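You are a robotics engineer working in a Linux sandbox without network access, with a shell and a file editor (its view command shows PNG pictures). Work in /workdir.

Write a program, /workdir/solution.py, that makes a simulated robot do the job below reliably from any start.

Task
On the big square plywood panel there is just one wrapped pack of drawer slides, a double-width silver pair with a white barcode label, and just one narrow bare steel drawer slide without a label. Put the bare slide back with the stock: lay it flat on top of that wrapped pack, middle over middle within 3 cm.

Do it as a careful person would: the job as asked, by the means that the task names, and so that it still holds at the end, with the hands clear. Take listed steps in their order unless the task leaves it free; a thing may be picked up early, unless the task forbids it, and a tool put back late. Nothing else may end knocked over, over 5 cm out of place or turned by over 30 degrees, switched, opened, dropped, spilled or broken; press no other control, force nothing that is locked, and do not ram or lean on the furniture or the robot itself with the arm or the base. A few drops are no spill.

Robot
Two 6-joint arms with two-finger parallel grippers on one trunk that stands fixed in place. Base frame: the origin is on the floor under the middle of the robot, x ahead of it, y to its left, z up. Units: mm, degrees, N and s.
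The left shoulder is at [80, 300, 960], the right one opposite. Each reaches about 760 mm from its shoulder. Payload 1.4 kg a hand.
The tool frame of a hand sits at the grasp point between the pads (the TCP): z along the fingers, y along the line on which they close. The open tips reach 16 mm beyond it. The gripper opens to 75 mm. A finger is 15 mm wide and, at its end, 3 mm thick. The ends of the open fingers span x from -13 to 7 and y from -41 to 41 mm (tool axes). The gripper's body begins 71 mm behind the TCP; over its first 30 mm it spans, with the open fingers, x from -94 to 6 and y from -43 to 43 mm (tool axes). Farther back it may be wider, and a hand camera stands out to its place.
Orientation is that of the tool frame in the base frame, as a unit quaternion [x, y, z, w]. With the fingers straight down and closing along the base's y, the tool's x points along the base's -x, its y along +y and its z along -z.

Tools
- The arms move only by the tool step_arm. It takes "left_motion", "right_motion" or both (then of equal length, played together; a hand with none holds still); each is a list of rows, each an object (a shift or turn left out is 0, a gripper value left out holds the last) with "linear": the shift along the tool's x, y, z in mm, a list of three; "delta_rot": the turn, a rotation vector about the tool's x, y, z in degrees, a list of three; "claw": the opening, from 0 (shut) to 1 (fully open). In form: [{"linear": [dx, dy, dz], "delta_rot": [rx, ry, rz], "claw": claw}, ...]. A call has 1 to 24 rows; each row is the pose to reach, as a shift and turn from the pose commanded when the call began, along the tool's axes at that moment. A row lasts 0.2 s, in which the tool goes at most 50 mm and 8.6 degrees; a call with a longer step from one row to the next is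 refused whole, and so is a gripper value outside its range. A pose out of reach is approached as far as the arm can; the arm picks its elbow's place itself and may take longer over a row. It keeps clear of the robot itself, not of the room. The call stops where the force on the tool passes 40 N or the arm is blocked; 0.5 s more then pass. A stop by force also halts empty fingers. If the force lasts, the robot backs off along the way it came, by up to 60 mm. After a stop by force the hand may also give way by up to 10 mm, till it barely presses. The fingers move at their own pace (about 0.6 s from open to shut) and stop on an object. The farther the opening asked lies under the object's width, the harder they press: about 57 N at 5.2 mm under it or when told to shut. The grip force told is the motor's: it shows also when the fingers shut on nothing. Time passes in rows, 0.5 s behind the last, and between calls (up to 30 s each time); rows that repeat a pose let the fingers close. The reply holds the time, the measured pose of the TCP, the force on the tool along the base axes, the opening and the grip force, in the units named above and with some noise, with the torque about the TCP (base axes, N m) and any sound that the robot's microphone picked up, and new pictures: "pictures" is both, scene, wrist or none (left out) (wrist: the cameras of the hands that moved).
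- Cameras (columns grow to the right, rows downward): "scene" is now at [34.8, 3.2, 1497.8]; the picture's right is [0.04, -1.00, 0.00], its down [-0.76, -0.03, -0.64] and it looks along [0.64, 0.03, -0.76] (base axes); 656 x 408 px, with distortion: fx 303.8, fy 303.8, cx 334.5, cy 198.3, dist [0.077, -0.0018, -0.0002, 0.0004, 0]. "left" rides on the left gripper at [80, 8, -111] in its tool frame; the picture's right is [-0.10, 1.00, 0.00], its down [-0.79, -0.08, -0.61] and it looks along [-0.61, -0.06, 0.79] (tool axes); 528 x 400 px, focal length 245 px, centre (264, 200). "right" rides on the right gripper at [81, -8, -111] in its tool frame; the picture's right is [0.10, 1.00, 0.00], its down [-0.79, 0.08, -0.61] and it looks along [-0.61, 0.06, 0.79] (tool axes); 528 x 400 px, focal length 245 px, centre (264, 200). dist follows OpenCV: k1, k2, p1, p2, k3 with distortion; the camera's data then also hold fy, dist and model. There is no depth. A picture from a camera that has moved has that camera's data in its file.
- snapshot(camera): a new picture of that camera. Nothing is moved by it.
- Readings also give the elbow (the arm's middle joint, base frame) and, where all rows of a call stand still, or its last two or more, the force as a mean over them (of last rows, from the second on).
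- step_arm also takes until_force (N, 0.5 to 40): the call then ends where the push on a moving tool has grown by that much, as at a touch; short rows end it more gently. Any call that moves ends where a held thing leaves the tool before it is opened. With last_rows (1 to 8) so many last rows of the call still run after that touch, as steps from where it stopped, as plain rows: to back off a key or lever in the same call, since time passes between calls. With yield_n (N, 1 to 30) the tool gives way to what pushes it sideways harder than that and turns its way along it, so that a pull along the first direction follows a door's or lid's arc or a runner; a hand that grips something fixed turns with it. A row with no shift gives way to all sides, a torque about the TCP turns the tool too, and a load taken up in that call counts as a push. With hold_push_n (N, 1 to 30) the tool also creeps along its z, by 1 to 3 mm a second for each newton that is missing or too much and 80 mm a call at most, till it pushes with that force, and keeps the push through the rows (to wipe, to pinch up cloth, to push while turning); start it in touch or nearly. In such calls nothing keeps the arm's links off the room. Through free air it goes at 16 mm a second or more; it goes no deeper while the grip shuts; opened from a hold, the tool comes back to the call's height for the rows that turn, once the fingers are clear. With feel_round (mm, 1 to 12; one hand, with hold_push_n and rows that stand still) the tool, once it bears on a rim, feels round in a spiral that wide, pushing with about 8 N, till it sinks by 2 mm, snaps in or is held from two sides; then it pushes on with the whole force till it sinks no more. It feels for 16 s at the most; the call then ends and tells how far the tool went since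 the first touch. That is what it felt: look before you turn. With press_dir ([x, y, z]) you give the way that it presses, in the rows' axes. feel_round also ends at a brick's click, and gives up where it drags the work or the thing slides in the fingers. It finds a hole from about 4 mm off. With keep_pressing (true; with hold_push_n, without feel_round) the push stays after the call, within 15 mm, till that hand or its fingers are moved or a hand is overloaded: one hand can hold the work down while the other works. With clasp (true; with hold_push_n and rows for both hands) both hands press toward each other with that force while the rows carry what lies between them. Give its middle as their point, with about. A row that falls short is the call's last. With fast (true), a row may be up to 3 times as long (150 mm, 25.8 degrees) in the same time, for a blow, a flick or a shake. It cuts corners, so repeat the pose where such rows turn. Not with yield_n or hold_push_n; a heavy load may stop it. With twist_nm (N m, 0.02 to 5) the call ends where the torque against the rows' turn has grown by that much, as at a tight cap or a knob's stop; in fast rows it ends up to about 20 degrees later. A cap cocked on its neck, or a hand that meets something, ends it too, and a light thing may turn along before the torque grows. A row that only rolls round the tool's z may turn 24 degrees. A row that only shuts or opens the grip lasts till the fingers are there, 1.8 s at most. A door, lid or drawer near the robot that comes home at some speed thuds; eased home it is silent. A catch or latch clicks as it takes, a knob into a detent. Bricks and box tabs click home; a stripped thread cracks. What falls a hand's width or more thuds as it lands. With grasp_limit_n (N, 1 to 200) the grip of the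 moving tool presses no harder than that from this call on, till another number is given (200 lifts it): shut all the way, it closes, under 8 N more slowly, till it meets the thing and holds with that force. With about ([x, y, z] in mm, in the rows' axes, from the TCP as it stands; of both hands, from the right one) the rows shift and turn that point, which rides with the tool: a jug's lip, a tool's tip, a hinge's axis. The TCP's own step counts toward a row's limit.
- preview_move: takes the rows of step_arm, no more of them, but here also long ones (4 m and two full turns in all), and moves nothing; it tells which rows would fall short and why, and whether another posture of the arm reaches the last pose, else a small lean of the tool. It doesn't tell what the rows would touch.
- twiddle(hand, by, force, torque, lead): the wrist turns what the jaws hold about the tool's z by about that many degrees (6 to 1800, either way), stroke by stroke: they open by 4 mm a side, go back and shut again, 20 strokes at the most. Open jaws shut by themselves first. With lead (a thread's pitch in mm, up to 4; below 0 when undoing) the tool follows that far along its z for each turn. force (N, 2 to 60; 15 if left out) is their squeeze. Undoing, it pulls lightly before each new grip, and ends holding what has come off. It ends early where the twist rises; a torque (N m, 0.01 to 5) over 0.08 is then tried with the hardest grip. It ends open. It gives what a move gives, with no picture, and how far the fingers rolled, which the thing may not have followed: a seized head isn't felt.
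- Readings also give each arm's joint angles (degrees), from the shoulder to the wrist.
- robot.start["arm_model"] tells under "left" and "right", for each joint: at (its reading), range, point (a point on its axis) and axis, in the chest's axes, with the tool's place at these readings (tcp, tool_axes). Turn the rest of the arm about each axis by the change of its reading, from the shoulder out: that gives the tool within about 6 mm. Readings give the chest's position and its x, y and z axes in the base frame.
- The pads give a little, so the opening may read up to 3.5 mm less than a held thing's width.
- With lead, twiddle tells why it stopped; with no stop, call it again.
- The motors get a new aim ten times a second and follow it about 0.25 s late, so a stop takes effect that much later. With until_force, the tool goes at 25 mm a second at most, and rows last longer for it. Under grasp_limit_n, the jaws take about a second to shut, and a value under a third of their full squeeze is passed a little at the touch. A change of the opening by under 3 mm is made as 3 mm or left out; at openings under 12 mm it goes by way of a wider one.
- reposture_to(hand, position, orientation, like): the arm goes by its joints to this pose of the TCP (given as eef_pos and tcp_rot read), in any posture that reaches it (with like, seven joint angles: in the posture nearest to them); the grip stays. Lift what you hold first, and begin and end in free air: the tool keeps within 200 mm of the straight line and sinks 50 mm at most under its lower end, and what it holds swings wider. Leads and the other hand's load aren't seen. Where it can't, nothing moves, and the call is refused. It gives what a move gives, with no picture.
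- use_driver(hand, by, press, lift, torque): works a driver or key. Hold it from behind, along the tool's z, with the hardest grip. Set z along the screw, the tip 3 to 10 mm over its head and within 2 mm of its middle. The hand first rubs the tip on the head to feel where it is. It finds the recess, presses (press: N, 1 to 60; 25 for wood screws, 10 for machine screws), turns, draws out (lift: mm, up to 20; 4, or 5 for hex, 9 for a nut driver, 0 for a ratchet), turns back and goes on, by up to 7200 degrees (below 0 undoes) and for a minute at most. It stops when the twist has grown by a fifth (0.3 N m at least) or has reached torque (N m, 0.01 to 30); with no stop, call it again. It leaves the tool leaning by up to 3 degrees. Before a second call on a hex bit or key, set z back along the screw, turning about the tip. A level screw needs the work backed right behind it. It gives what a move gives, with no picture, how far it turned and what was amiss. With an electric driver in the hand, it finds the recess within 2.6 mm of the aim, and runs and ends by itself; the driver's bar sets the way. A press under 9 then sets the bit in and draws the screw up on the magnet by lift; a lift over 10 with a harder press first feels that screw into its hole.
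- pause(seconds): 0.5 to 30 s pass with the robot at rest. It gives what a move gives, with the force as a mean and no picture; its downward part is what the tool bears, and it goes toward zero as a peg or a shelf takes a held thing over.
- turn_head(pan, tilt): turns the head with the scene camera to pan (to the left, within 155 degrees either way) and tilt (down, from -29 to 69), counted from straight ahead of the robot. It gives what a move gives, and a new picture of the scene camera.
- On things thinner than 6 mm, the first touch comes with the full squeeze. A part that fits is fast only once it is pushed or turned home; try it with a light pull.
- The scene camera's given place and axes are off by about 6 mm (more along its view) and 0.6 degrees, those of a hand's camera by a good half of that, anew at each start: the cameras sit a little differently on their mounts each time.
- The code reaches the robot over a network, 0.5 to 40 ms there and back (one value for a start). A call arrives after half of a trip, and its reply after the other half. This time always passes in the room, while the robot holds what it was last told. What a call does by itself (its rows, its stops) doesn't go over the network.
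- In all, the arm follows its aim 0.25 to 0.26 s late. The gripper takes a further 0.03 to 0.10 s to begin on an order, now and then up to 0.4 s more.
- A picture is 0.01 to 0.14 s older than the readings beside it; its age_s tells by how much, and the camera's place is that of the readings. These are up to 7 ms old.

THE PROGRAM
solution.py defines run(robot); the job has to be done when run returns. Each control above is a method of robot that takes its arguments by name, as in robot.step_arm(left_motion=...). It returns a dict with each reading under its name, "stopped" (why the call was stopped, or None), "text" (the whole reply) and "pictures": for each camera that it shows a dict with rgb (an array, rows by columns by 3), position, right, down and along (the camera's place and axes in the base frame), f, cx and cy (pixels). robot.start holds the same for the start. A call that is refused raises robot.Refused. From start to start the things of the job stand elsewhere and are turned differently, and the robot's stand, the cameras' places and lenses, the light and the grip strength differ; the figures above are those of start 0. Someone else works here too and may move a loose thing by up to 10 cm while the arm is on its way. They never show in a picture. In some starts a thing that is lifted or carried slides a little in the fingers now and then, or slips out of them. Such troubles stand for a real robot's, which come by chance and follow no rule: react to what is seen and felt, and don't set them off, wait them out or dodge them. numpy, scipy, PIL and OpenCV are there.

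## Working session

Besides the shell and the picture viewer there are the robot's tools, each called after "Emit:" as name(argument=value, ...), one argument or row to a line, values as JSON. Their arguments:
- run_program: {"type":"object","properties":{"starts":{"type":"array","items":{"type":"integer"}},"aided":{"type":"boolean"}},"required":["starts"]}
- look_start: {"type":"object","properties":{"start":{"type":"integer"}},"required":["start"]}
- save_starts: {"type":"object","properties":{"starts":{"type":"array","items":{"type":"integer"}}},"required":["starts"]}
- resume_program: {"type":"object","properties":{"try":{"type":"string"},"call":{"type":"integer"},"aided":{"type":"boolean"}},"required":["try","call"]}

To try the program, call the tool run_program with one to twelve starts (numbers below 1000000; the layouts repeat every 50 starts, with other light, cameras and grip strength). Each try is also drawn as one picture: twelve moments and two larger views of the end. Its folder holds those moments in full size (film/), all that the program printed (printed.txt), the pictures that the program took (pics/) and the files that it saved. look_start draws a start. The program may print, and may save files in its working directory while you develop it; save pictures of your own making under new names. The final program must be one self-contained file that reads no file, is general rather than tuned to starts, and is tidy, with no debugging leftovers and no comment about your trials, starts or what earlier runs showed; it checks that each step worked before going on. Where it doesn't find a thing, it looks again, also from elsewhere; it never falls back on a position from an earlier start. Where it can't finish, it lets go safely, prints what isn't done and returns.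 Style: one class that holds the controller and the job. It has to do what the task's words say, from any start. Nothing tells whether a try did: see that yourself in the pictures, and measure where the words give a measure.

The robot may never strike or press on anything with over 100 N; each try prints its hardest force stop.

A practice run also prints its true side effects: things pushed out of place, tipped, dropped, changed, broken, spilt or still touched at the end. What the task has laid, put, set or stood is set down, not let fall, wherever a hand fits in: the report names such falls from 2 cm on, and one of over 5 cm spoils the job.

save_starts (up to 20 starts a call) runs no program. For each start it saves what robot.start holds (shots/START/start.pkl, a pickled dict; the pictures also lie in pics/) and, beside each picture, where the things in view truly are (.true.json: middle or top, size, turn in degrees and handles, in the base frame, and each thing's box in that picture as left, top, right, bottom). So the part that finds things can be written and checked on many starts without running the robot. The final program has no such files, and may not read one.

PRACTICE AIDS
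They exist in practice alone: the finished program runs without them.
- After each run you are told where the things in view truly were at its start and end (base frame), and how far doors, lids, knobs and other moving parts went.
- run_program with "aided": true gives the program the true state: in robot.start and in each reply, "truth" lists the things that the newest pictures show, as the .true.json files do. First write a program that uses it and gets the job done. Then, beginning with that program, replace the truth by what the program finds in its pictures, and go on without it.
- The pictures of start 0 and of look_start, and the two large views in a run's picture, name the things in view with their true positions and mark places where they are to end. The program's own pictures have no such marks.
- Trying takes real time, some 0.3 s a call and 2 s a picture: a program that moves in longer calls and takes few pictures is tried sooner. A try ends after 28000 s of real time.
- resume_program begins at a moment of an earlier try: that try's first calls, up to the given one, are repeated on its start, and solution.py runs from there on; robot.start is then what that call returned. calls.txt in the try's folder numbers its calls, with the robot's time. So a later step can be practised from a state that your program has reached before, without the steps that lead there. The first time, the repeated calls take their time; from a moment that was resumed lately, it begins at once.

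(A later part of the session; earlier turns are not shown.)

```bash
cd /workdir/src; cat see.py
```

```text
    # ------------------------------------------------------------------ seeing

    @staticmethod
    def sample(picture, image, points):
        """Values of an image at the places where points of the room show in it; 0 outside."""
        away = points - np.asarray(picture["position"])
        depth = np.maximum(away @ picture["along"], 1.0)
        x, y = away @ picture["right"] / depth, away @ picture["down"] / depth
        k1, k2, p1, p2, k3 = picture.get("dist", [0.0] * 5)
        square = np.minimum(x * x + y * y, 4.0)
        gain = 1 + square * (k1 + square * (k2 + square * k3))
        column = picture["cx"] + picture["f"] * (x * gain + 2 * p1 * x * y + p2 * (square + 2 * x * x))
        row = picture["cy"] + picture.get("fy", picture["f"]) * (y * gain + 2 * p2 * x * y + p1 * (square + 2 * y * y))
        return ndimage.map_coordinates(image, [row, column], order=1)

    @staticmethod
    def rays(picture):
        """Unit direction of each pixel in the base frame."""
        height, width = picture["rgb"].shape[:2]
        pixels = np.dstack(np.meshgrid(np.arange(width), np.arange(height))).astype(float)
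        lens = np.array([[picture["f"], 0, picture["cx"]], [0, picture["fy"], picture["cy"]], [0, 0, 1]])
        flat = cv2.undistortPoints(pixels.reshape(-1, 1, 2), lens, np.array(picture["dist"], float))
        rays = flat.reshape(height, width, 2) @ np.array([picture["right"], picture["down"]]) + picture["along"]
        return rays / np.linalg.norm(rays, axis=-1, keepdims=True)

    @staticmethod
    def ground(view, z):
        """Where each pixel's ray meets the level z."""
        return view["position"] + view["rays"] * (z - view["position"][2]) / np.minimum(view["rays"][..., 2:], -0.01)

    def covered(self, view, bar, size, margin):
        """Pixels in which a box at a bar pose shows."""
        axes, shift = self.underside(bar)
        origin = (view["position"] - bar[:3] - shift) @ axes - [0, 0, size[2] / 2]
        rays = view["rays"] @ axes + 1e-9
        first, second = ((side * (size / 2 + margin) - origin) / rays for side in (-1, 1))
        return np.minimum(first, second).max(-1) < np.maximum(first, second).min(-1)

    def behind_arms(self, view):
        """Pixels that the arms may hide, from a chain of balls along each."""
        hidden = np.zeros(view["rays"].shape[:2], bool)
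        for hand in SIDES:
            position, axes = self.tool_reading(hand)
            azimuth, *bends = self.joints(hand, position, axes)[0][:4]
            frame = self.turn("ZY", azimuth, sum(bends))
            swing = position + axes @ [-TCP_OFFSET, 0, -HAND]
            wrist = swing - WRIST * frame[:, 2]
            elbow = np.array(self.reply[hand + "_elbow"], float)
            bend = elbow + 0.3 * (wrist - elbow) + [0, 0, 55]
            links = [(self.arm_root(hand), elbow, 70), (elbow, bend, 72), (bend, wrist + [0, 0, 15], 52),
                     (elbow + frame @ [0, 25, 0] + [0, 0, 60], elbow - frame @ [0, 25, 0] + [0, 0, 60], 62),
                     (wrist, swing, 60), (swing, swing - 70 * frame[:, 0], 50)]
            links += [(position + axes @ start, position + axes @ end, radius) for start, end, radius in HAND_LINKS]
            for start, end, radius in links:
                for centre in np.linspace(start, end, int(np.linalg.norm(end - start) / radius * 1.6) + 2):
                    away = centre - view["position"]
                    hidden |= view["rays"] @ away > np.sqrt(max(away @ away - radius ** 2, 0))
        return hidden

    def read_scene(self):
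        """The newest scene picture with, per pixel, its brightness against the plywood and its
        evidence for steel: 1 for steel, -1 for wood, 0 where it is dark or hidden."""
        view = dict(self.reply["pictures"]["scene"])
        view["position"] = np.array(view["position"], float)
        view["rays"] = self.rays(view)
        view["open"] = ~self.behind_arms(view)
        rgb = cv2.GaussianBlur(view["rgb"].astype(np.float32), (0, 0), 0.6) + 6
        light, blue = np.log(rgb).mean(-1), np.log(rgb[..., 2] / rgb[..., 0])
        x, y, _ = np.moveaxis(self.ground(view, PANEL_Z), -1, 0)
        middle = view["open"] & (np.abs(x - 690) < 160) & (np.abs(y + 60) < 360)
        if middle.sum() < 300:
            raise RuntimeError("the panel is not in view")
        blue -= np.quantile(blue[middle], 0.4)
        view["light"] = light - np.median(light[middle & (blue < 0.02)])
        view["detail"] = light - cv2.GaussianBlur(light, (0, 0), 1.5)
        samples = blue[middle & (blue > 0.1) & (view["light"] > -1)]
        contrast = np.clip(np.median(samples), 0.14, 0.35) if len(samples) > 100 else 0.2
        steel = np.clip((blue / contrast - 0.52) / 0.35, -1, 1)
        glare = (rgb.min(-1) > 240) & (view["light"] > 0.15)
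        steel[glare] = np.maximum(steel[glare], 0.4)
        view["steel"] = steel * np.clip((view["light"] + 1.6) / 0.4, 0, 1) * view["open"]
        self.edge = self.edge or self.find_edge(view)
        view["panel"] = view["open"] & (self.inside_edge(self.ground(view, PANEL_Z)) > 0)
        view["steel"] *= view["panel"]
        return view

    def search(self, view, evidence, size):
        """Rough bar pose at which a flat box of this size gathers the most evidence."""
        cell = 5.0
        x, y = np.meshgrid(np.arange(150, 1150, cell), np.arange(-750, 750, cell), indexing="ij")
        plan = self.sample(view, evidence, self.stack(x, y, PANEL_Z + size[2] / 2)).astype(np.float32)
        offsets = self.stack(*np.meshgrid(*[np.arange(-55, 56) * cell] * 2, indexing="ij"))
        best = (-np.inf, None)
        for heading in np.arange(0, 180, 3.0):
            outside = np.maximum(np.abs(offsets @ self.unit(heading)) - size[0] / 2,
                                 np.abs(offsets @ self.unit(heading + 90)) - size[1] / 2 - 5)
            kernel = (outside < 0) - 0.6 * ((outside >= 0) & (outside < 12))
            score = cv2.filter2D(plan, -1, kernel.astype(np.float32), borderType=cv2.BORDER_CONSTANT)
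            score[x > 950] = -np.inf
            peak = np.unravel_index(score.argmax(), score.shape)
            if score[peak] > best[0]:
                best = (score[peak], self.stack(x[peak], y[peak], PANEL_Z, heading, 0, 0))
        return best[1]

    def refine(self, bar, card, score, reach):
        """Shift and turn a bar pose, coarse to fine, till the points of a card that rides with it score best."""
        start = bar
        for _ in range(12):
            steps = np.stack(np.meshgrid(*[np.linspace(-reach, reach, 5)] * 3), -1).reshape(-1, 3)
            spots = bar[:2] + steps[:, :2] @ np.array([self.unit(bar[3]), self.unit(bar[3] + 90)])
            bars = self.stack(*spots.T, bar[2], bar[3] + steps[:, 2] / 5, bar[4], bar[5])
            drift = np.linalg.norm((bars - start)[:, :4] * [1, 1, 0, 3], axis=1)
            best = (score(bars[:, None, :3] + card @ self.turn("Z", -bars[:, 3])) - 6e-5 * drift).argmax()
            bar = bars[best]
            if np.abs(steps[best]).max() < reach:
                reach *= 0.4
            if reach < 0.6:
                break
        return bar

    def fit(self, view, evidence, bar, size, reach=12.0):
        """The bar pose at which a box's outline holds the evidence and its rim holds none, and the mean inside."""
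        ends = size[0] / 2 + np.arange(-19.5, 48, 3.0)
        along = np.r_[-ends[::-1], np.linspace(-1, 1, 30) * (size[0] / 2 - 30), ends]
        card = self.stack(along[:, None], np.arange(-100, 101, 2.5), size[2] / 2)
        rays = bar[:3] + card @ self.turn("Z", -bar[3]) - view["position"]
        sight = {"position": view["position"], "rays": rays}
        inside, near = (self.covered(sight, bar, size, margin) for margin in (0.0, np.array([18, 9, 0])))
        area = np.gradient(along)[:, None] * near
        weights = (np.where(inside, area, -area) / area[inside].sum())[near]
        card = card[near]
        bar = self.refine(bar, card, lambda points: self.sample(view, evidence, points) @ weights, reach)
        points = bar[:3] + card @ self.turn("Z", -bar[3])
        seen = self.sample(view, view["panel"].astype(float), points) @ np.maximum(weights, 0)
        return bar, self.sample(view, evidence, points) @ np.maximum(weights, 0) / max(seen, 0.5)

    def follow_pack(self, view, bar):
        """The pose near a bar pose at which the pack looks most as it did when bare, and the share that does."""
        before, pose, _ = self.bare_pack
        card = self.stack(np.linspace(-265, 265, 60)[:, None], np.arange(-58, 59, 3.0), PACK_HEIGHT - 3).reshape(-1, 3)
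        detail = self.sample(before, before["detail"], pose[:3] + card @ self.turn("Z", -pose[3]))
        shown = self.sample(view, view["open"].astype(float), bar[:3] + card @ self.turn("Z", -bar[3])) > 0.9
        shown &= np.abs(detail) > 0.04
        if shown.sum() < 30:
            return bar, 0.0
        card, detail = card[shown], detail[shown]

        def likeness(points):
            return np.exp(-((self.sample(view, view["detail"], points) - detail) / 0.04) ** 2).mean(-1)

        bar = self.refine(bar, card, likeness, 5.0)
        return bar, likeness(bar[:3] + card @ self.turn("Z", -bar[3]))

    def slide_evidence(self, view):
        """Evidence for the slide: steel beside the pack and, on the pack, detail that it did not show when bare."""
        evidence = view["steel"].copy()
        on_pack = self.covered(view, self.pack, PACK_SIZE, 2.0)
        evidence[on_pack] = -0.5
        if self.bare_pack is not None:
            before, pose, _ = self.bare_pack
            points = (self.ground(view, PACK_TOP - 3) - self.pack[:3]) @ self.turn("Z", self.pack[3] - pose[3])
            change = np.abs(view["detail"] - self.sample(before, before["detail"], points + pose[:3]))
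            change = ndimage.grey_closing(cv2.GaussianBlur(change, (0, 0), 0.7), 7)[on_pack]
            level = max(0.03, 0.5 * np.quantile(change[view["open"][on_pack]], 0.75))
            evidence[on_pack] = np.clip(2 * (change / level - 1), -0.6, 1)
        return evidence * view["open"]

    def find_edge(self, view):
        """Line of the panel's front edge, where the dark below gives way to plywood."""
        x, y = np.meshgrid(np.arange(220.0, 720.0), np.arange(-520.0, 330.0, 10))
        points = self.stack(x, y, PANEL_Z)
        light, steel = (self.sample(view, view[name], points) for name in ("light", "steel"))
        wood = ndimage.minimum_filter1d(((light > -0.5) & (steel < -0.3)).astype(int), 12, origin=-6)
        rows, first = np.arange(len(x)), wood.argmax(1)
        clean = (first > 14) & (light[rows, first - 14] < -0.7) & (steel[rows, first - 14] < 0.5)
        if clean.sum() < 10:
            raise RuntimeError("the panel's edge was not found")
        slope, offset = stats.siegelslopes(x[rows, first][clean], y[clean, 0])
        return offset, slope

    def find_obstacles(self, view):
        """Points of the other things that stand on the panel."""
        points = self.ground(view, PANEL_Z + 25)
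        other = view["open"] & ((view["steel"] > 0.5) | (view["light"] < -0.9))
        other &= (self.inside_edge(points) > 40) & (points[..., 0] < 900) & (np.abs(points[..., 1]) < 700)
        other &= ~self.covered(view, self.slide, SLIDE_SIZE, 14) & ~self.covered(view, self.pack, PACK_SIZE, 14)
        other = ndimage.binary_opening(other, np.ones((4, 4)))
        return np.unique(np.round(points[other][:, :2] / 15), axis=0) * 15

    def pack_gap(self, points):
        """Distance from the pack's outline to the nearest of the points."""
        return self.gap(self.pack, points, PACK_LENGTH, PACK_WIDTH)

    def clearance(self, bars):
        """Distance between the pack and a slide at each bar pose."""
        return self.gap(bars, self.outline(self.pack, PACK_LENGTH, PACK_WIDTH))

    def locate(self, view):
        """Find the pack and the slide in a view of the whole panel."""
        pack, likeness = self.follow_pack(view, self.pack) if self.bare_pack else (None, 0.0)
        if likeness < 0.3 or self.fit(view, view["steel"], pack, PACK_SIZE, reach=0.5)[1] < self.bare_pack[2] - 0.05:
            pack, match = self.fit(view, view["steel"], self.search(view, view["steel"], PACK_SIZE), PACK_SIZE)
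            if match < 0.5:
                raise RuntimeError("the pack was not found")
            if self.bare_pack:
                pack[3] = self.pack[3] + self.wrap(pack[3] - self.pack[3], 180)
                trials = [pack + [*(aside * self.unit(pack[3] + 90)), 0, 0, 0, 0] for aside in range(-24, 25, 8)]
                followed, likeness = max((self.follow_pack(view, bar) for bar in trials), key=lambda pair: pair[1])
                pack = followed if likeness > 0.3 else pack
        self.pack = pack
        evidence = self.slide_evidence(view)
        slide, match = self.fit(view, evidence, self.search(view, evidence, SLIDE_SIZE), SLIDE_SIZE)
        sight = (slide[:3] - view["position"]) / (PANEL_Z - view["position"][2])
        raised = slide + self.stack(*(sight * PACK_HEIGHT), 0, 0, 0)
        if self.pack_gap(raised[None, :2]) == 0:
            slide, match = self.fit(view, evidence, raised, SLIDE_SIZE, reach=20.0)
        elif self.clearance(slide) == 0:
            slide[:2] = (slide[:2] + raised[:2]) / 2
        if match < 0.25:
            raise RuntimeError("the slide was not found")
        self.match = match
        stayed = self.slide is not None and np.linalg.norm((slide - self.slide)[:2]) < 7
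        self.stalls = self.stalls + 1 if stayed else 0
        self.slide = slide
        if self.bare_pack is None or self.clearance(slide) > 30:
            self.bare_pack = (view, pack, self.fit(view, view["steel"], pack, PACK_SIZE, reach=0.5)[1])
        self.obstacles = self.find_obstacles(view)
        self.surveyed = view

    def survey(self):
        """Look at the panel with the arms out of the way, in other directions too; whether both things were found."""
        for hand in SIDES:
            self.park(hand)
        for pan, tilt in 2 * HEAD_POSES:
            self.reply = self.robot.turn_head(pan=pan, tilt=tilt)
            try:
                self.locate(self.read_scene())
                return True
            except RuntimeError as problem:
                print("Looking again:", problem)
        return False

    def disturbed(self, carried=None):
        """Whether steel has come or gone since the survey, other than by the slide's being carried to a bar pose."""
        view = self.read_scene()
        points = self.ground(view, PANEL_Z)
        flipped = view["steel"] * self.surveyed["steel"] < -0.5
        flipped &= (points[..., 0] < 1000) & (np.abs(points[..., 1]) < 650)
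        for hand in SIDES:
            position, axes = self.tool_reading(hand)
            flipped &= np.linalg.norm((points - position + 50 * axes[:, 2])[..., :2], axis=-1) > 130
        if carried is not None:
            flipped &= ~np.where(view["steel"] > 0, self.covered(view, carried, SLIDE_SIZE, 45.0),
                                 self.covered(view, self.slide, SLIDE_SIZE, 15.0))
        count = ndimage.binary_opening(flipped, np.ones((3, 3))).sum()
        self.count = count
        if count <= self.flicker:
            return False
        self.flicker *= 2
        return True

    def sight_slide(self, hand, spot):
        """Measure with the hand camera how far across the slide lies from where the scene camera put it.

        The slide shows as two bands rich in edges, with a plain middle and plain ground outside.
        At the pack, whose slides look the same, it is sought only near the last measure.
        """
        picture = self.reply["pictures"][hand]
        light = np.log(cv2.GaussianBlur(picture["rgb"].astype(np.float32), (0, 0), 0.7).mean(-1) + 12)
        heading = self.slide[3] + 180 * (self.unit(self.slide[3]) @ self.aim[hand][1][:2, 0] > 0)
        along = np.arange(-60.0, 50.0, 2)
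        along = along[np.abs(along + (spot - self.slide[:2]) @ self.unit(heading)) < SLIDE_LENGTH / 2 - 20]
        across = np.arange(-75.0, 75.1, 0.5)
        side = self.unit(heading + 90)
        offsets = np.arange(-32.0, 32.5, 0.5)
        if self.pack_gap(spot[None]) < SLIDE_WIDTH / 2 + 10:
            offsets = self.sight_error @ side + np.arange(-13.0, 13.5, 0.5)
        best = (0.4, None)
        for skew in np.arange(-7, 7.5, 1.0):
            x, y = np.moveaxis(spot + along[:, None, None] * self.unit(heading + skew) + across[:, None] * side, -1, 0)
            strip = self.sample(picture, light, self.stack(x, y, self.slide[2] + SLIDE_HEIGHT - 2))
            edges = np.tanh(np.abs(np.median(np.gradient(strip, axis=1), 0)) / 0.035)
            for scale in np.arange(0.85, 1.2, 0.04):
                def band(low, high):
                    return np.interp(offsets[:, None] + scale * np.linspace(low, high, 20), across, edges).mean(1)

                rails = np.array([band(-24, -12), band(12, 24)])
                score = rails.min(0) + 0.5 * rails.mean(0) - band(-8, 8) - 0.4 * (band(-34, -27) + band(27, 34))
                if score.max() > best[0]:
                    best = (score.max(), offsets[score.argmax()])
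        self.match = best[0]
        if best[1] is not None:
            self.sight_error += (best[1] - self.sight_error @ side) * side
```

```bash
cd /workdir; ls runs | tail -20; for s in 125 166 152 153 167 79 162; do echo "=== $s"; cat runs/025_start$s/printed.txt; done
```

```text
023_start101
023_start102
023_start103
023_start104
023_start105
023_start112
023_start116
023_start117
023_start125
023_start134
023_start137
024_start100
024_start125
025_start125
025_start152
025_start153
025_start162
025_start166
025_start167
025_start79
=== 125
S [554 -28 932 90] m0.71 e25 gap 188 miss [-263 -137] TRUE [-268 -141] z938 t0 yaw2 abs[10 10]
 plan shift ('left', -30, 110) -4 [553 131  90  -8] 
 hover n0 w[-3  0]/0.91
S [542 128 932 91] m0.81 e16 gap 194 miss [-274  20] TRUE [-275  17] z938 t0 yaw3 abs[5 9]
 plan lay ('left', 30, 0) 4 [817 109 -91  68] 
 hover n0 w[-10   0]/0.84
Trying again: stopped in row 9 (left hand): the arm was blocked; the commanded pose is now the measured one
S [714 117 932 87] m0.42 e188 gap 31 miss [-103  8] TRUE [-106  6] z938 t0 yaw-1 abs[8 9]
 plan DRAG [-129.9    5. ]
 hover n0 w[17 -1]/0.89
S [576 121 932 93] m0.55 e50 gap 152 miss [-240  12] TRUE [-246  16] z938 t0 yaw5 abs[10 3]
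 plan DRAG [-15.   -0.9]
 hover n0 w[-2 -2]/1.03
S [564 120 932 93] m0.57 e38 gap 163 miss [-252  12] TRUE [-258  15] z938 t0 yaw5 abs[10 3]
 plan lay ('left', 30, 0) 8 [816 109 -91  68] 
 hover n0 w[-15  -3]/0.73
 over foot 963 z 993
Trying again: stopped in row 2 (left hand): the arm was blocked; the commanded pose is now the measured one
S [806 113 947 87] m0.87 e280 gap 0 miss [-10  5] TRUE [-11  2] z953 t0 yaw-1 abs[5 9]
 plan DRAG [-129.9    5.6]
 hover n0 w[-15  -3]/0.40
S [731 122 932 88] m0.69 e205 gap 14 miss [-83 13] TRUE [-96 10] z939 t180 yaw0 abs[18 10]
 plan DRAG [-129.9    4.1]
 hover n0 w[-15  -3]/0.40
S [708 120 932 90] m0.52 e182 gap 29 miss [-105  11] TRUE [-109  11] z939 t180 yaw2 abs[8 7]
 plan DRAG [-130.    -0.5]
 hover n0 w[-15  -3]/0.40
S [636 120 932 105] m0.59 e110 gap 38 miss [-177  12] TRUE [-184  13] z939 t180 yaw16 abs[11 5]
 plan shift ('left', -30, 110) -4 [571 207 105  -4] DRAG [-77.2 -20.9]
 hover n0 w[-4  0]/0.40
S [567 205 932 105] m0.67 e42 gap 107 miss [-246  96] TRUE [-249  95] z939 t180 yaw16 abs[7 8]
 plan lay ('left', 30, 0) 4 [818 106 -91  68] DRAG [-9.6 -2.7]
 hover n0 w[-4  0]/0.40
Trying again: stopped in row 15 (left hand): the arm was blocked; the commanded pose is now the measured one
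S [794 112 947 93] m0.62 e268 gap 0 miss [-19  3] TRUE [-14  4] z954 t180 yaw3 abs[0 6]
 plan DRAG [-129.8   -7.8]
 hover n0 w[-4  0]/0.40
Trying again: stopped in row 11 (left hand): the force on the tool passed its limit at 40 N (the readings are from after the stop); the commanded pose is now the measured one
Trying again: stopped in row 3 (left hand): the force on the tool passed its limit at 44 N (the readings are from after the stop); the commanded pose is now the measured one
Trying again: stopped in row 4 (left hand): the force on the tool passed its limit at 46 N (the readings are from after the stop); the commanded pose is now the measured one
Trying again: stopped in row 4 (left hand): the force on the tool passed its limit at 60 N (the readings are from after the stop); the commanded pose is now the measured one
S [783 110 947 92] m0.65 e256 gap 0 miss [-30  2] TRUE [-29  5] z954 t180 yaw5 abs[3 3]
 plan DRAG [-129.9   -6.2]
 hover n0 w[-12  -1]/0.57
S [777 118 947 91] m0.69 e251 gap 0 miss [-36  9] TRUE [-35  6] z954 t180 yaw5 abs[3 10]
 plan DRAG [-130.    -2.8]
 hover n0 w[-12  -1]/0.56
S [775 120 947 91] m0.71 e249 gap 0 miss [-38 12] TRUE [-36  6] z954 t180 yaw5 abs[2 12]
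 plan DRAG [-130.    -3.1]
 hover n0 w[-14  -1]/0.53
S [776 118 947 91] m0.71 e250 gap 0 miss [-37  9] TRUE [-35  7] z954 t180 yaw5 abs[2 9]
 plan DRAG [-130.    -2.9]
 hover n0 w[-11  -1]/0.49
S [775 114 932 88] m0.72 e249 gap 0 miss [-38  6] TRUE [-44  7] z954 t180 yaw4 abs[10 5]
 plan DRAG [-130.     3.4]
 hover n0 w[-13  -1]/1.06
S [775 114 932 88] m0.72 e249 gap 0 miss [-38  6] TRUE [-44  8] z954 t180 yaw4 abs[10 4]
 plan DRAG [-130.     3.4]
 hover n0 w[-13  -1]/0.97
S [772 121 947 91] m0.68 e246 gap 0 miss [-41 12] TRUE [-46  8] z954 t180 yaw4 abs[9 11]
 plan DRAG [-130.    -2.7]
 hover n0 w[-10   0]/0.65
S [748 113 932 107] m0.85 e221 gap 0 miss [-65  4] TRUE [-79  7] z950 t173 yaw16 abs[18 4]
 plan DRAG [-123.8  -39.6]
 hover n0 w[-10   0]/0.40
S [618 79 932 117] m0.63 e91 gap 12 miss [-195 -29] TRUE [-200 -34] z939 t180 yaw29 abs[9 11]
 plan shift ('left', 20, -195) 0 [571 167 -62   0] DRAG [-57.4 -30.4]
 hover n0 w[-9  0]/0.42
S [571 160 932 117] m0.61 e46 gap 57 miss [-242  51] TRUE [-247  52] z939 t180 yaw28 abs[9 6]
 plan lay ('left', 30, 0) 4 [818 107 -91  68] DRAG [-13.3  -6.9]
 hover n0 w[-9  0]/0.40
Trying again: stopped in row 15 (left hand): the arm was blocked; the commanded pose is now the measured one
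S [813 111 947 86] m0.79 e287 gap 0 miss [0 2] TRUE [-2 -6] z954 t180 yaw-2 abs[6 15]
 plan DRAG [-129.7    8.7]
Not done: the slide is 2 mm from the middle of the pack, and it could not be taken and set down there.
=== 166
S [607 -61 932 90] m0.57 e122 gap 90 miss [-222 -132] TRUE [-218 -135] z938 t0 yaw15 abs[20 -6]
 plan DRAG [-90.   -0.5]
 hover n0 w[-18   0]/0.92
S [521 -58 932 85] m0.72 e36 gap 185 miss [-308 -129] TRUE [-302 -133] z938 t0 yaw10 abs[18 -5]
 plan shift ('right', 30, -160) 0 [516 122  85   0] 
 hover n0 w[-17   0]/0.78
Trying again: stopped in row 5 (right hand): the held thing left the tool; the commanded pose is now the measured one
S [535 -45 932 86] m0.64 e51 gap 169 miss [-294 -116] TRUE [-288 -118] z938 t0 yaw11 abs[18 -7]
 plan shift ('right', 30, -195) -4 [528 135  86   0] DRAG [-15.   1.]
 hover n0 w[-19   0]/0.89
S [527 137 932 84] m0.58 e45 gap 202 miss [-302  66] TRUE [-294  63] z938 t0 yaw9 abs[16 -5]
 plan lay ('left', 30, 0) 4 [824  73 -89  68] DRAG [-9.9  1. ]
 hover n0 w[-21   0]/1.06
FORCED DROP at 130 128 z 1020.0
Trying again: forced
S [685 100 932 86] m0.44 e203 gap 29 miss [-144  29] TRUE [-141  28] z938 t0 yaw11 abs[21 -7]
 plan DRAG [-129.8    7.7]
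 hover n0 w[-21   0]/0.78
S [558 117 932 100] m0.63 e76 gap 101 miss [-271  46] TRUE [-265  41] z938 t0 yaw25 abs[18 -3]
 plan lay ('left', 25, 0) 4 [ 823   73 -100   68] DRAG [-39.3  -7.2]
 hover n0 w[-20   0]/0.80
Trying again: stopped in row 11 (left hand): the held thing left the tool; the commanded pose is now the measured one
S [556 120 932 100] m0.61 e74 gap 103 miss [-273  48] TRUE [-267  43] z938 t0 yaw25 abs[18 -2]
 plan lay ('left', 25, 0) 4 [ 823   73 -100   68] DRAG [-39.3  -7.4]
 hover n0 w[-21   0]/0.75
Trying again: stopped in row 13 (left hand): the held thing left the tool; the commanded pose is now the measured one
S [766 75 932 86] m0.91 e284 gap 0 miss [-63  4] TRUE [-68  6] z950 t11 yaw9 abs[29 -10]
 plan DRAG [-129.8    7.2]
 hover n0 w[-21   0]/0.40
Trying again: stopped in row 4 (left hand): the arm was blocked (hand on something outside); the commanded pose is now the measured one
S [749 83 932 75] m0.93 e267 gap 1 miss [-73 10] TRUE [-78  9] z938 t0 yaw0 abs[29 -6]
 plan DRAG [-125.6   33.4]
 hover n0 w[-27   2]/0.70
S [619 116 932 75] m0.42 e137 gap 139 miss [-203  43] TRUE [-198  41] z938 t0 yaw0 abs[19 -6]
 plan shift ('right', 35, -225) 0 [532 220  75   0] DRAG [-101.8   25.6]
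 hover n0 w[-18  -1]/0.94
Trying again: stopped in row 6 (right hand): the held thing left the tool; the commanded pose is now the measured one
S [603 134 932 73] m0.43 e122 gap 149 miss [-219  62] TRUE [-213  60] z938 t0 yaw-3 abs[18 -7]
 plan shift ('right', 30, -225) 0 [526 261  73   0] DRAG [-86.3  25.4]
 hover n0 w[-20   0]/1.04
S [525 259 932 71] m0.47 e45 gap 253 miss [-297 186] TRUE [-285 187] z938 t0 yaw-4 abs[12 -9]
 plan lay ('left', 10, 0) -4 [817  72  75 -68] DRAG [-9.5  3.1]
 hover n0 w[-14  -2]/0.91
 over foot 976 z 1002
S [781 54 947 75] m0.68 e298 gap 0 miss [-47 -18] TRUE [10 3] z953 t0 yaw0 abs[-26 -30]
 plan DRAG [-125.6   33.5]
 hover n0 w[-14  -2]/0.40
Trying again: stopped in row 4 (left hand): the arm was blocked (hand on something outside); the commanded pose is now the measured one
S [784 65 947 75] m0.71 e301 gap 0 miss [-44 -7] TRUE [10 3] z953 t0 yaw0 abs[-23 -19]
 plan DRAG [-125.7   33.2]
 hover n0 w[-14  -2]/0.40
Trying again: stopped in row 4 (left hand): the arm was blocked (hand on something outside); the commanded pose is now the measured one
S [784 66 947 75] m0.69 e302 gap 0 miss [-43 -5] TRUE [10 4] z953 t0 yaw0 abs[-23 -18]
 plan DRAG [-125.6   33.6]
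 hover n0 w[-14  -2]/0.40
Trying again: stopped in row 4 (left hand): the arm was blocked (hand on something outside); the commanded pose is now the measured one
S [781 54 947 74] m0.68 e298 gap 0 miss [-46 -16] TRUE [10 4] z953 t0 yaw0 abs[-26 -30]
 plan DRAG [-125.5   33.8]
 hover n0 w[-14  -2]/0.40
Trying again: stopped in row 4 (left hand): the arm was blocked (hand on something outside); the commanded pose is now the measured one
S [780 53 947 75] m0.67 e298 gap 0 miss [-47 -18] TRUE [10 4] z953 t0 yaw0 abs[-27 -31]
 plan DRAG [-125.6   33.4]
 hover n0 w[-14  -2]/0.40
Trying again: stopped in row 4 (left hand): the arm was blocked (hand on something outside); the commanded pose is now the measured one
S [784 66 947 75] m0.68 e301 gap 0 miss [-43 -5] TRUE [10 4] z953 t0 yaw0 abs[-23 -18]
 plan DRAG [-125.7   33.1]
 hover n0 w[-14  -2]/0.40
Trying again: stopped in row 4 (left hand): the arm was blocked (hand on something outside); the commanded pose is now the measured one
S [781 54 947 75] m0.68 e298 gap 0 miss [-46 -17] TRUE [10 4] z953 t0 yaw0 abs[-26 -30]
 plan DRAG [-125.6   33.5]
 hover n0 w[-14  -2]/0.40
Trying again: stopped in row 4 (left hand): the arm was blocked (hand on something outside); the commanded pose is now the measured one
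S [784 66 947 75] m0.70 e302 gap 0 miss [-43 -4] TRUE [10 4] z953 t0 yaw0 abs[-23 -18]
 plan DRAG [-125.7   33.1]
 hover n0 w[-14  -2]/0.40
Trying again: stopped in row 4 (left hand): the arm was blocked (hand on something outside); the commanded pose is now the measured one
S [784 65 947 75] m0.71 e301 gap 0 miss [-43 -5] TRUE [10 4] z953 t0 yaw0 abs[-23 -19]
 plan DRAG [-125.6   33.5]
 hover n0 w[-14  -2]/0.40
Trying again: stopped in row 4 (left hand): the arm was blocked (hand on something outside); the commanded pose is now the measured one
S [784 66 947 75] m0.71 e301 gap 0 miss [-43 -4] TRUE [11 4] z953 t0 yaw0 abs[-24 -18]
 plan DRAG [-125.7   33.2]
 hover n0 w[-14  -2]/0.40
S [830 76 947 76] m0.85 e347 gap 0 miss [7 3] TRUE [11 3] z953 t0 yaw0 abs[22 -8]
 plan DRAG [-126.5   29.9]
Not done: the slide is 8 mm from the middle of the pack, and it could not be taken and set down there.
=== 152
S [537 -58 932 90] m0.79 e16 gap 111 miss [-217 -148] TRUE [-216 -150] z938 t0 yaw9 abs[-2 5]
 plan shift ('left', -30, 110) 0 [537 101  90  -4] 
 hover n0 w[6 0]/0.92
S [535 107 932 91] m0.79 e15 gap 108 miss [-220  17] TRUE [-218  15] z938 t0 yaw10 abs[-2 6]
 plan lay ('left', 35, 0) 4 [760  89 -98  62] 
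 hover n0 w[0 0]/0.92
FORCED DROP at 0 0 z 1019.0
Trying again: forced
S [753 89 947 81] m0.85 e233 gap 0 miss [-2 0] TRUE [-3 -5] z953 t0 yaw1 abs[0 8]
 plan DRAG [-128.7   18.5]
 hover n0 w[-12   1]/0.72
Trying again: stopped in row 4 (left hand): the arm was blocked (hand on something outside); the commanded pose is now the measured one
S [754 87 947 81] m0.76 e234 gap 0 miss [-1 -2] TRUE [1 -6] z953 t0 yaw1 abs[-2 7]
 plan DRAG [-128.5   19.8]
 hover n0 w[-6  1]/0.72
S [753 88 947 81] m0.73 e233 gap 0 miss [-2 -4] TRUE [3 -6] z953 t0 yaw0 abs[-4 8]
 plan DRAG [-128.6   19.2]
 hover n0 w[-6  1]/0.40
Trying again: stopped in row 4 (left hand): the arm was blocked (hand on something outside); the commanded pose is now the measured one
S [747 87 947 82] m0.81 e228 gap 0 miss [-8 -6] TRUE [-8 -3] z953 t0 yaw2 abs[0 4]
 plan DRAG [-129.   16.]
 hover n0 w[-5  0]/0.66
S [713 96 932 81] m0.96 e194 gap 0 miss [-37  6] TRUE [-35  5] z953 t0 yaw0 abs[-2 4]
 plan DRAG [-128.4   20.3]
 hover n0 w[-14   2]/0.53
Trying again: stopped in row 4 (left hand): the arm was blocked (hand on something outside); the commanded pose is now the measured one
S [686 102 932 79] m0.87 e167 gap 0 miss [-64 11] TRUE [-64 10] z947 t25 yaw0 abs[0 5]
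 plan DRAG [-127.9   23. ]
 hover n0 w[-2  0]/0.71
S [560 129 932 82] m0.49 e41 gap 121 miss [-190  38] TRUE [-192  39] z938 t0 yaw2 abs[1 3]
 plan shift ('right', 35, -225) 0 [557 251  82  -8] 
 hover n0 w[ 8 -2]/0.88
S [567 253 932 80] m0.36 e50 gap 135 miss [-183 162] TRUE [-186 164] z938 t0 yaw0 abs[2 2]
 plan shift ('left', -30, -60) 8 [564 355 -99   4] DRAG [-14.8   2.5]
 hover n0 w[-6  1]/0.97
Trying again: stopped in row 7 (left hand): the held thing left the tool; the commanded pose is now the measured one
S [567 345 932 78] m0.32 e51 gap 149 miss [-183 254] TRUE [-184 261] z938 t0 yaw-1 abs[0 -2]
 plan lay ('left', 20, 0) -8 [754  85  81 -60] DRAG [-14.7   3.1]
 hover n0 w[-3  0]/0.63
Trying again: the fingers missed the slide
S [567 348 932 77] m0.32 e51 gap 149 miss [-183 257] TRUE [-185 260] z938 t0 yaw-2 abs[1 1]
 plan lay ('left', 30, 0) -4 [754  85  81 -66] DRAG [-14.6   3.3]
 hover n0 w[-4  0]/0.84
 over foot 986 z 1015
S [746 93 947 82] m0.86 e227 gap 0 miss [-4 2] TRUE [-4 -3] z953 t0 yaw1 abs[0 9]
Done: the slide lies on the pack, 5 mm from its middle.
=== 153
S [530 -133 932  90] m0.56 e59 gap 141 miss [-237 -108] TRUE [-237 -108] z938 t0 yaw-10 abs[4 -4]
 plan lay ('right', 30, 0) -4 [772 -23 100 -68] DRAG [-15.   0.]
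 hover n0 w[-2  0]/0.82
FORCED DROP at 60 52 z 1021.0
Trying again: forced
S [693 -50 932 100] m0.94 e224 gap 7 miss [-74 -24] TRUE [-72 -28] z938 t0 yaw0 abs[2 -1]
 plan DRAG [-127.8  -23.7]
 hover n0 w[-1  0]/0.56
Trying again: stopped in row 4 (right hand): the arm was blocked (hand on something outside); the commanded pose is now the measured one
S [692 -55 932 99] m0.85 e222 gap 10 miss [-76 -30] TRUE [-81 -30] z938 t0 yaw0 abs[10 -4]
 plan DRAG [-128.1  -21.9]
 hover n0 w[-4  0]/0.69
Trying again: stopped in row 4 (right hand): the arm was blocked (hand on something outside); the commanded pose is now the measured one
S [666 -59 932 97] m0.44 e197 gap 27 miss [-101 -40] TRUE [-101 -33] z938 t0 yaw-3 abs[2 -5]
 plan DRAG [-128.9  -17.2]
 hover n0 w[-1  0]/0.74
S [542 -78 932 108] m0.58 e73 gap 129 miss [-225 -58] TRUE [-224 -51] z938 t0 yaw8 abs[1 -6]
 plan shift ('left', 15, -225) 0 [ 517 -128  -71    0] DRAG [-28.5  -9.3]
 hover n0 w[0 0]/0.95
S [532 -122 932 110] m0.55 e62 gap 144 miss [-235 -102] TRUE [-233 -98] z938 t0 yaw10 abs[0 -3]
 plan shift ('left', 15, -225) 0 [ 520 -148  -69    0] DRAG [-18.8  -6.9]
 hover n0 w[1 1]/1.02
S [534 -148 932 111] m0.52 e64 gap 146 miss [-233 -128] TRUE [-232 -121] z938 t0 yaw12 abs[1 -6]
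 plan lay ('right', 5, 0) 8 [772 -17 -79  68] DRAG [-18.6  -7.5]
 hover n0 w[-4 -1]/1.01
S [514 -157 932 115] m0.60 e43 gap 155 miss [-254 -137] TRUE [-254 -130] z938 t0 yaw15 abs[3 -6]
 plan lay ('right', 5, 0) 8 [773 -16 -79  68] 
 hover n0 w[1 1]/0.76
 over foot 982 z 1017
S [764 -19 947 98] m0.67 e296 gap 0 miss [-3 0] TRUE [1 12] z953 t0 yaw-1 abs[-1 -10]
Done: the slide lies on the pack, 3 mm from its middle.
=== 167
S [598 -89 932 89] m0.57 e130 gap 17 miss [-132 -163] TRUE [-137 -166] z938 t0 yaw11 abs[0 -5]
 plan DRAG [-85.    0.2]
 hover n0 w[3 0]/0.48
S [512 -84 932 85] m0.60 e44 gap 110 miss [-218 -158] TRUE [-223 -163] z938 t0 yaw6 abs[0 -3]
 plan shift ('right', 35, -110) 0 [507  96  85   0] 
 hover n0 w[-4  1]/1.07
S [493 99 932 86] m0.68 e28 gap 138 miss [-236  25] TRUE [-239  24] z938 t0 yaw8 abs[-3 -6]
 plan lay ('left', 30, 0) 0 [ 735   73 -100   54] DRAG [20.  -1.2]
 hover n0 w[1 0]/0.99
FORCED DROP at 30 24 z 1003.0
Trying again: forced
S [701 73 947 82] m0.90 e235 gap 0 miss [-29  0] TRUE [-22 -3] z953 t0 yaw1 abs[-12 -5]
 plan DRAG [-128.8   17.8]
 hover n0 w[-1  1]/0.61
S [578 96 932 78] m0.45 e113 gap 83 miss [-152  22] TRUE [-156  24] z938 t0 yaw0 abs[-1 -9]
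 plan shift ('right', 35, -225) 0 [513 129  78   0] DRAG [-63.8  12.5]
 hover n0 w[-3  1]/1.06
S [509 126 932 77] m0.57 e44 gap 151 miss [-221  52] TRUE [-222  56] z938 t0 yaw-1 abs[-4 -11]
 plan lay ('left', 20, 0) 8 [ 734   72 -100   54] 
 hover n0 w[1 0]/0.80
Trying again: stopped in row 13 (left hand): the arm was blocked; the commanded pose is now the measured one
S [722 79 947 78] m0.90 e256 gap 0 miss [-8 5] TRUE [-9 2] z953 t0 yaw-1 abs[-4 -4]
 plan DRAG [-127.5   25.5]
 hover n0 w[-2  1]/0.50
S [574 106 932 83] m0.44 e109 gap 73 miss [-160  34] TRUE [-162  39] z938 t0 yaw4 abs[-3 -13]
 plan shift ('right', 35, -225) -4 [511 174  83   0] DRAG [-59.6   7. ]
 hover n0 w[-3  1]/1.05
S [511 178 932 81] m0.53 e47 gap 155 miss [-222 106] TRUE [-226 104] z938 t0 yaw4 abs[-2 -6]
 plan lay ('left', -5, 0) -4 [738  70  78 -56] 
 hover n0 w[ 8 -1]/0.64
 over foot 962 z 990
S [738 71 947 77] m0.71 e273 gap 0 miss [4 0] TRUE [6 -3] z953 t0 yaw-1 abs[-7 -6]
Done: the slide lies on the pack, 4 mm from its middle.
=== 79
S [510 -114 932  90] m0.58 e33 gap 125 miss [-220 -90] TRUE [-219 -92] z938 t0 yaw6 abs[10 -9]
 plan lay ('right', -25, 0) 0 [735 -21 -95  54] 
 hover n0 w[-14   0]/1.01
Trying again: stopped in row 16 (right hand): the held thing left the tool; the commanded pose is now the measured one
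S [534 -119 932  89] m0.51 e57 gap 102 miss [-196 -95] TRUE [-195 -96] z938 t0 yaw6 abs[10 -10]
 plan lay ('right', -25, 0) 0 [735 -21 -95  52] DRAG [-20.    0.1]
 hover n0 w[-12   0]/1.05
Trying again: stopped in row 13 (right hand): the arm was blocked; the commanded pose is now the measured one
S [740 -28 947 83] m0.81 e263 gap 0 miss [6 -6] TRUE [7 -7] z953 t0 yaw-1 abs[12 -8]
 plan DRAG [-129.1   15.1]
 hover n0 w[-25   1]/0.51
S [615 -21 932 91] m0.58 e138 gap 17 miss [-121  2] TRUE [-120  2] z938 t0 yaw8 abs[12 -10]
 plan shift ('left', -30, 195) -8 [547 -83  91   0] DRAG [-99.9  -3.4]
 hover n0 w[-6  2]/0.83
Trying again: stopped in row 2 (right hand): the force on the tool passed its limit at 40 N (the readings are from after the stop); the commanded pose is now the measured one
S [615 -20 932 92] m0.57 e138 gap 16 miss [-121  3] TRUE [-120  2] z938 t0 yaw8 abs[12 -9]
 plan DRAG [-99.9  -3.8]
 hover n0 w[-9  2]/0.88
S [506 -26 932 85] m0.65 e29 gap 152 miss [-229  -2] TRUE [-225  -4] z938 t0 yaw2 abs[8 -9]
 plan lay ('right', 35, 0) 0 [740 -23  83 -56] DRAG [10.  -0.8]
 hover n0 w[-5  2]/0.90
 over foot 955 z 988
S [743 -60 947 84] m0.69 e266 gap 0 miss [ 7 -36] TRUE [15 3] z953 t0 yaw2 abs[ 5 -50]
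 plan DRAG [-129.5   11.9]
 hover n0 w[4 1]/0.72
S [646 -16 932 80] m0.71 e170 gap 8 miss [-89  7] TRUE [-91  5] z938 t0 yaw-2 abs[14 -8]
 plan shift ('right', -30, 195) 11 [524 -76 -99   0] DRAG [-128.    22.5]
 hover n0 w[-16   4]/0.70
S [525  8 932 86] m0.54 e49 gap 130 miss [-210  31] TRUE [-209  31] z938 t0 yaw3 abs[11 -9]
 plan lay ('right', 35, 0) -4 [735  -8  83 -54] DRAG [-10.    0.6]
 hover n0 w[-8  4]/0.87
Trying again: stopped in row 11 (right hand): the held thing left the tool; the commanded pose is now the measured one
S [523  9 932 86] m0.55 e47 gap 132 miss [-212  32] TRUE [-210  31] z938 t0 yaw3 abs[10 -8]
 plan lay ('right', 35, 0) -8 [735  -8  83 -56] DRAG [-10.    0.6]
 hover n0 w[-8  4]/0.85
Trying again: stopped in row 5 (right hand): the held thing left the tool; the commanded pose is now the measured one
S [591  3 932 86] m0.54 e115 gap 63 miss [-144  27] TRUE [-143  27] z938 t0 yaw3 abs[11 -10]
 plan shift ('right', -30, 110) 8 [ 544 -113  -93    4] DRAG [-74.9   4.5]
 hover n0 w[-8  4]/0.96
S [525 12 932 82] m0.57 e49 gap 140 miss [-210  35] TRUE [-209  34] z938 t0 yaw0 abs[11 -8]
 plan lay ('right', 35, 0) -4 [735  -9  83 -56] DRAG [-9.9  1.3]
 hover n0 w[-8  4]/0.94
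Trying again: stopped in row 6 (right hand): the held thing left the tool; the commanded pose is now the measured one
S [606  4 932 84] m0.55 e130 gap 59 miss [-128  27] TRUE [-128  28] z938 t0 yaw1 abs[11 -10]
 plan shift ('right', -30, 160) 8 [526 -87 -96   0] DRAG [-89.5   9.4]
 hover n0 w[-9  4]/1.00
S [526 18 932 86] m0.54 e50 gap 130 miss [-209  41] TRUE [-207  41] z938 t0 yaw3 abs[10 -9]
 plan lay ('left', 35, 0) 8 [735  -9 -96  58] DRAG [-10.    0.6]
 hover n0 w[-9  4]/0.83
 over foot 975 z 1001
S [736 -16 947 81] m0.71 e260 gap 0 miss [0 7] TRUE [3 8] z953 t0 yaw-2 abs[10 -11]
Done: the slide lies on the pack, 8 mm from its middle.
=== 162
S [536 -105 932  89] m0.61 e59 gap 40 miss [-243 -244] TRUE [-242 -247] z938 t0 yaw34 abs[8 5]
 plan shift ('right', -20, 225) 8 [538 154 -90   4] DRAG [-20.    0.2]
 hover n0 w[-6  0]/0.89
S [519 -104 932  91] m0.69 e42 gap 60 miss [-261 -243] TRUE [-259 -247] z938 t0 yaw36 abs[8 6]
 plan shift ('left', 35, -110) 4 [525 136 -88   4] 
 hover n0 w[-11   0]/0.86
S [510 139 932 90] m0.70 e33 gap 66 miss [-269  0] TRUE [-270  -6] z938 t0 yaw35 abs[10 9]
 plan lay ('left', 15, 0) 4 [ 785  139 -124   68] 
 hover n0 w[-12   0]/0.89
Trying again: stopped in row 18 (left hand): the held thing left the tool; the commanded pose is now the measured one
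S [528 136 932 87] m0.62 e52 gap 56 miss [-251  -2] TRUE [-251  -3] z938 t0 yaw32 abs[9 3]
 plan lay ('left', 10, 0) 8 [ 785  139 -124   64] DRAG [-15.    0.6]
 hover n0 w[-12   0]/0.99
Trying again: stopped in row 11 (left hand): the held thing left the tool; the commanded pose is now the measured one
S [530 140 932 86] m0.61 e53 gap 58 miss [-250  1] TRUE [-249  -1] z938 t0 yaw31 abs[9 5]
 plan lay ('left', 10, 0) 8 [ 785  139 -124   64] DRAG [-15.    0.9]
 hover n0 w[-12   0]/1.00
Trying again: stopped in row 16 (left hand): the held thing left the tool; the commanded pose is now the measured one
S [778 127 947 58] m0.78 e301 gap 0 miss [-1 -12] TRUE [-2 -19] z953 t0 yaw2 abs[10 10]
 plan DRAG [-110.7   68.1]
 hover n0 w[-2 -6]/0.87
Trying again: stopped in row 4 (left hand): the arm was blocked (hand on something outside); the commanded pose is now the measured one
S [777 125 947 58] m0.77 e301 gap 0 miss [-2 -13] TRUE [-2 -19] z953 t0 yaw2 abs[9 8]
 plan DRAG [-110.7   68.2]
 hover n0 w[-2 -6]/0.89
Trying again: stopped in row 4 (left hand): the arm was blocked (hand on something outside); the commanded pose is now the measured one
S [777 124 947 58] m0.79 e300 gap 0 miss [-3 -14] TRUE [-2 -18] z953 t0 yaw2 abs[9 6]
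 plan DRAG [-110.9   67.8]
 hover n0 w[-2 -6]/0.95
Trying again: stopped in row 4 (left hand): the arm was blocked (hand on something outside); the commanded pose is now the measured one
S [777 124 947 58] m0.81 e300 gap 0 miss [-3 -14] TRUE [-1 -18] z953 t0 yaw2 abs[8 6]
 plan DRAG [-111.    67.6]
 hover n0 w[-3 -6]/0.91
Trying again: stopped in row 4 (left hand): the arm was blocked (hand on something outside); the commanded pose is now the measured one
S [781 130 947 58] m0.79 e305 gap 0 miss [1 -9] TRUE [-1 -18] z953 t0 yaw2 abs[12 12]
 plan DRAG [-110.7   68.1]
 hover n0 w[-3 -6]/0.94
Trying again: stopped in row 4 (left hand): the arm was blocked (hand on something outside); the commanded pose is now the measured one
S [781 130 947 58] m0.80 e305 gap 0 miss [1 -8] TRUE [ 0 -17] z953 t0 yaw2 abs[11 11]
 plan DRAG [-110.8   68. ]
 hover n0 w[-3 -6]/0.90
Trying again: stopped in row 4 (left hand): the arm was blocked (hand on something outside); the commanded pose is now the measured one
S [779 126 947 58] m0.79 e302 gap 0 miss [-1 -13] TRUE [ 0 -17] z953 t0 yaw2 abs[9 7]
 plan DRAG [-110.7   68.2]
 hover n0 w[-3 -6]/0.95
Trying again: stopped in row 4 (left hand): the arm was blocked (hand on something outside); the commanded pose is now the measured one
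S [779 126 947 58] m0.73 e302 gap 0 miss [-1 -12] TRUE [ 1 -17] z953 t0 yaw2 abs[8 7]
 plan DRAG [-110.5   68.5]
 hover n0 w[-2 -6]/0.90
Trying again: stopped in row 15 (left hand): the force on the tool passed its limit at 40 N (the readings are from after the stop); the commanded pose is now the measured one
Trying again: stopped in row 4 (left hand): the force on the tool passed its limit at 61 N (the readings are from after the stop); the commanded pose is now the measured one
Trying again: stopped in row 5 (left hand): the force on the tool passed its limit at 60 N (the readings are from after the stop); the commanded pose is now the measured one
S [812 88 932  2] m0.78 e335 gap 0 miss [45 -61] TRUE [44 -68] z953 t176 yaw-56 abs[12 9]
 plan 
Not done: the slide is 77 mm from the middle of the pack, and it could not be taken and set down there.
```

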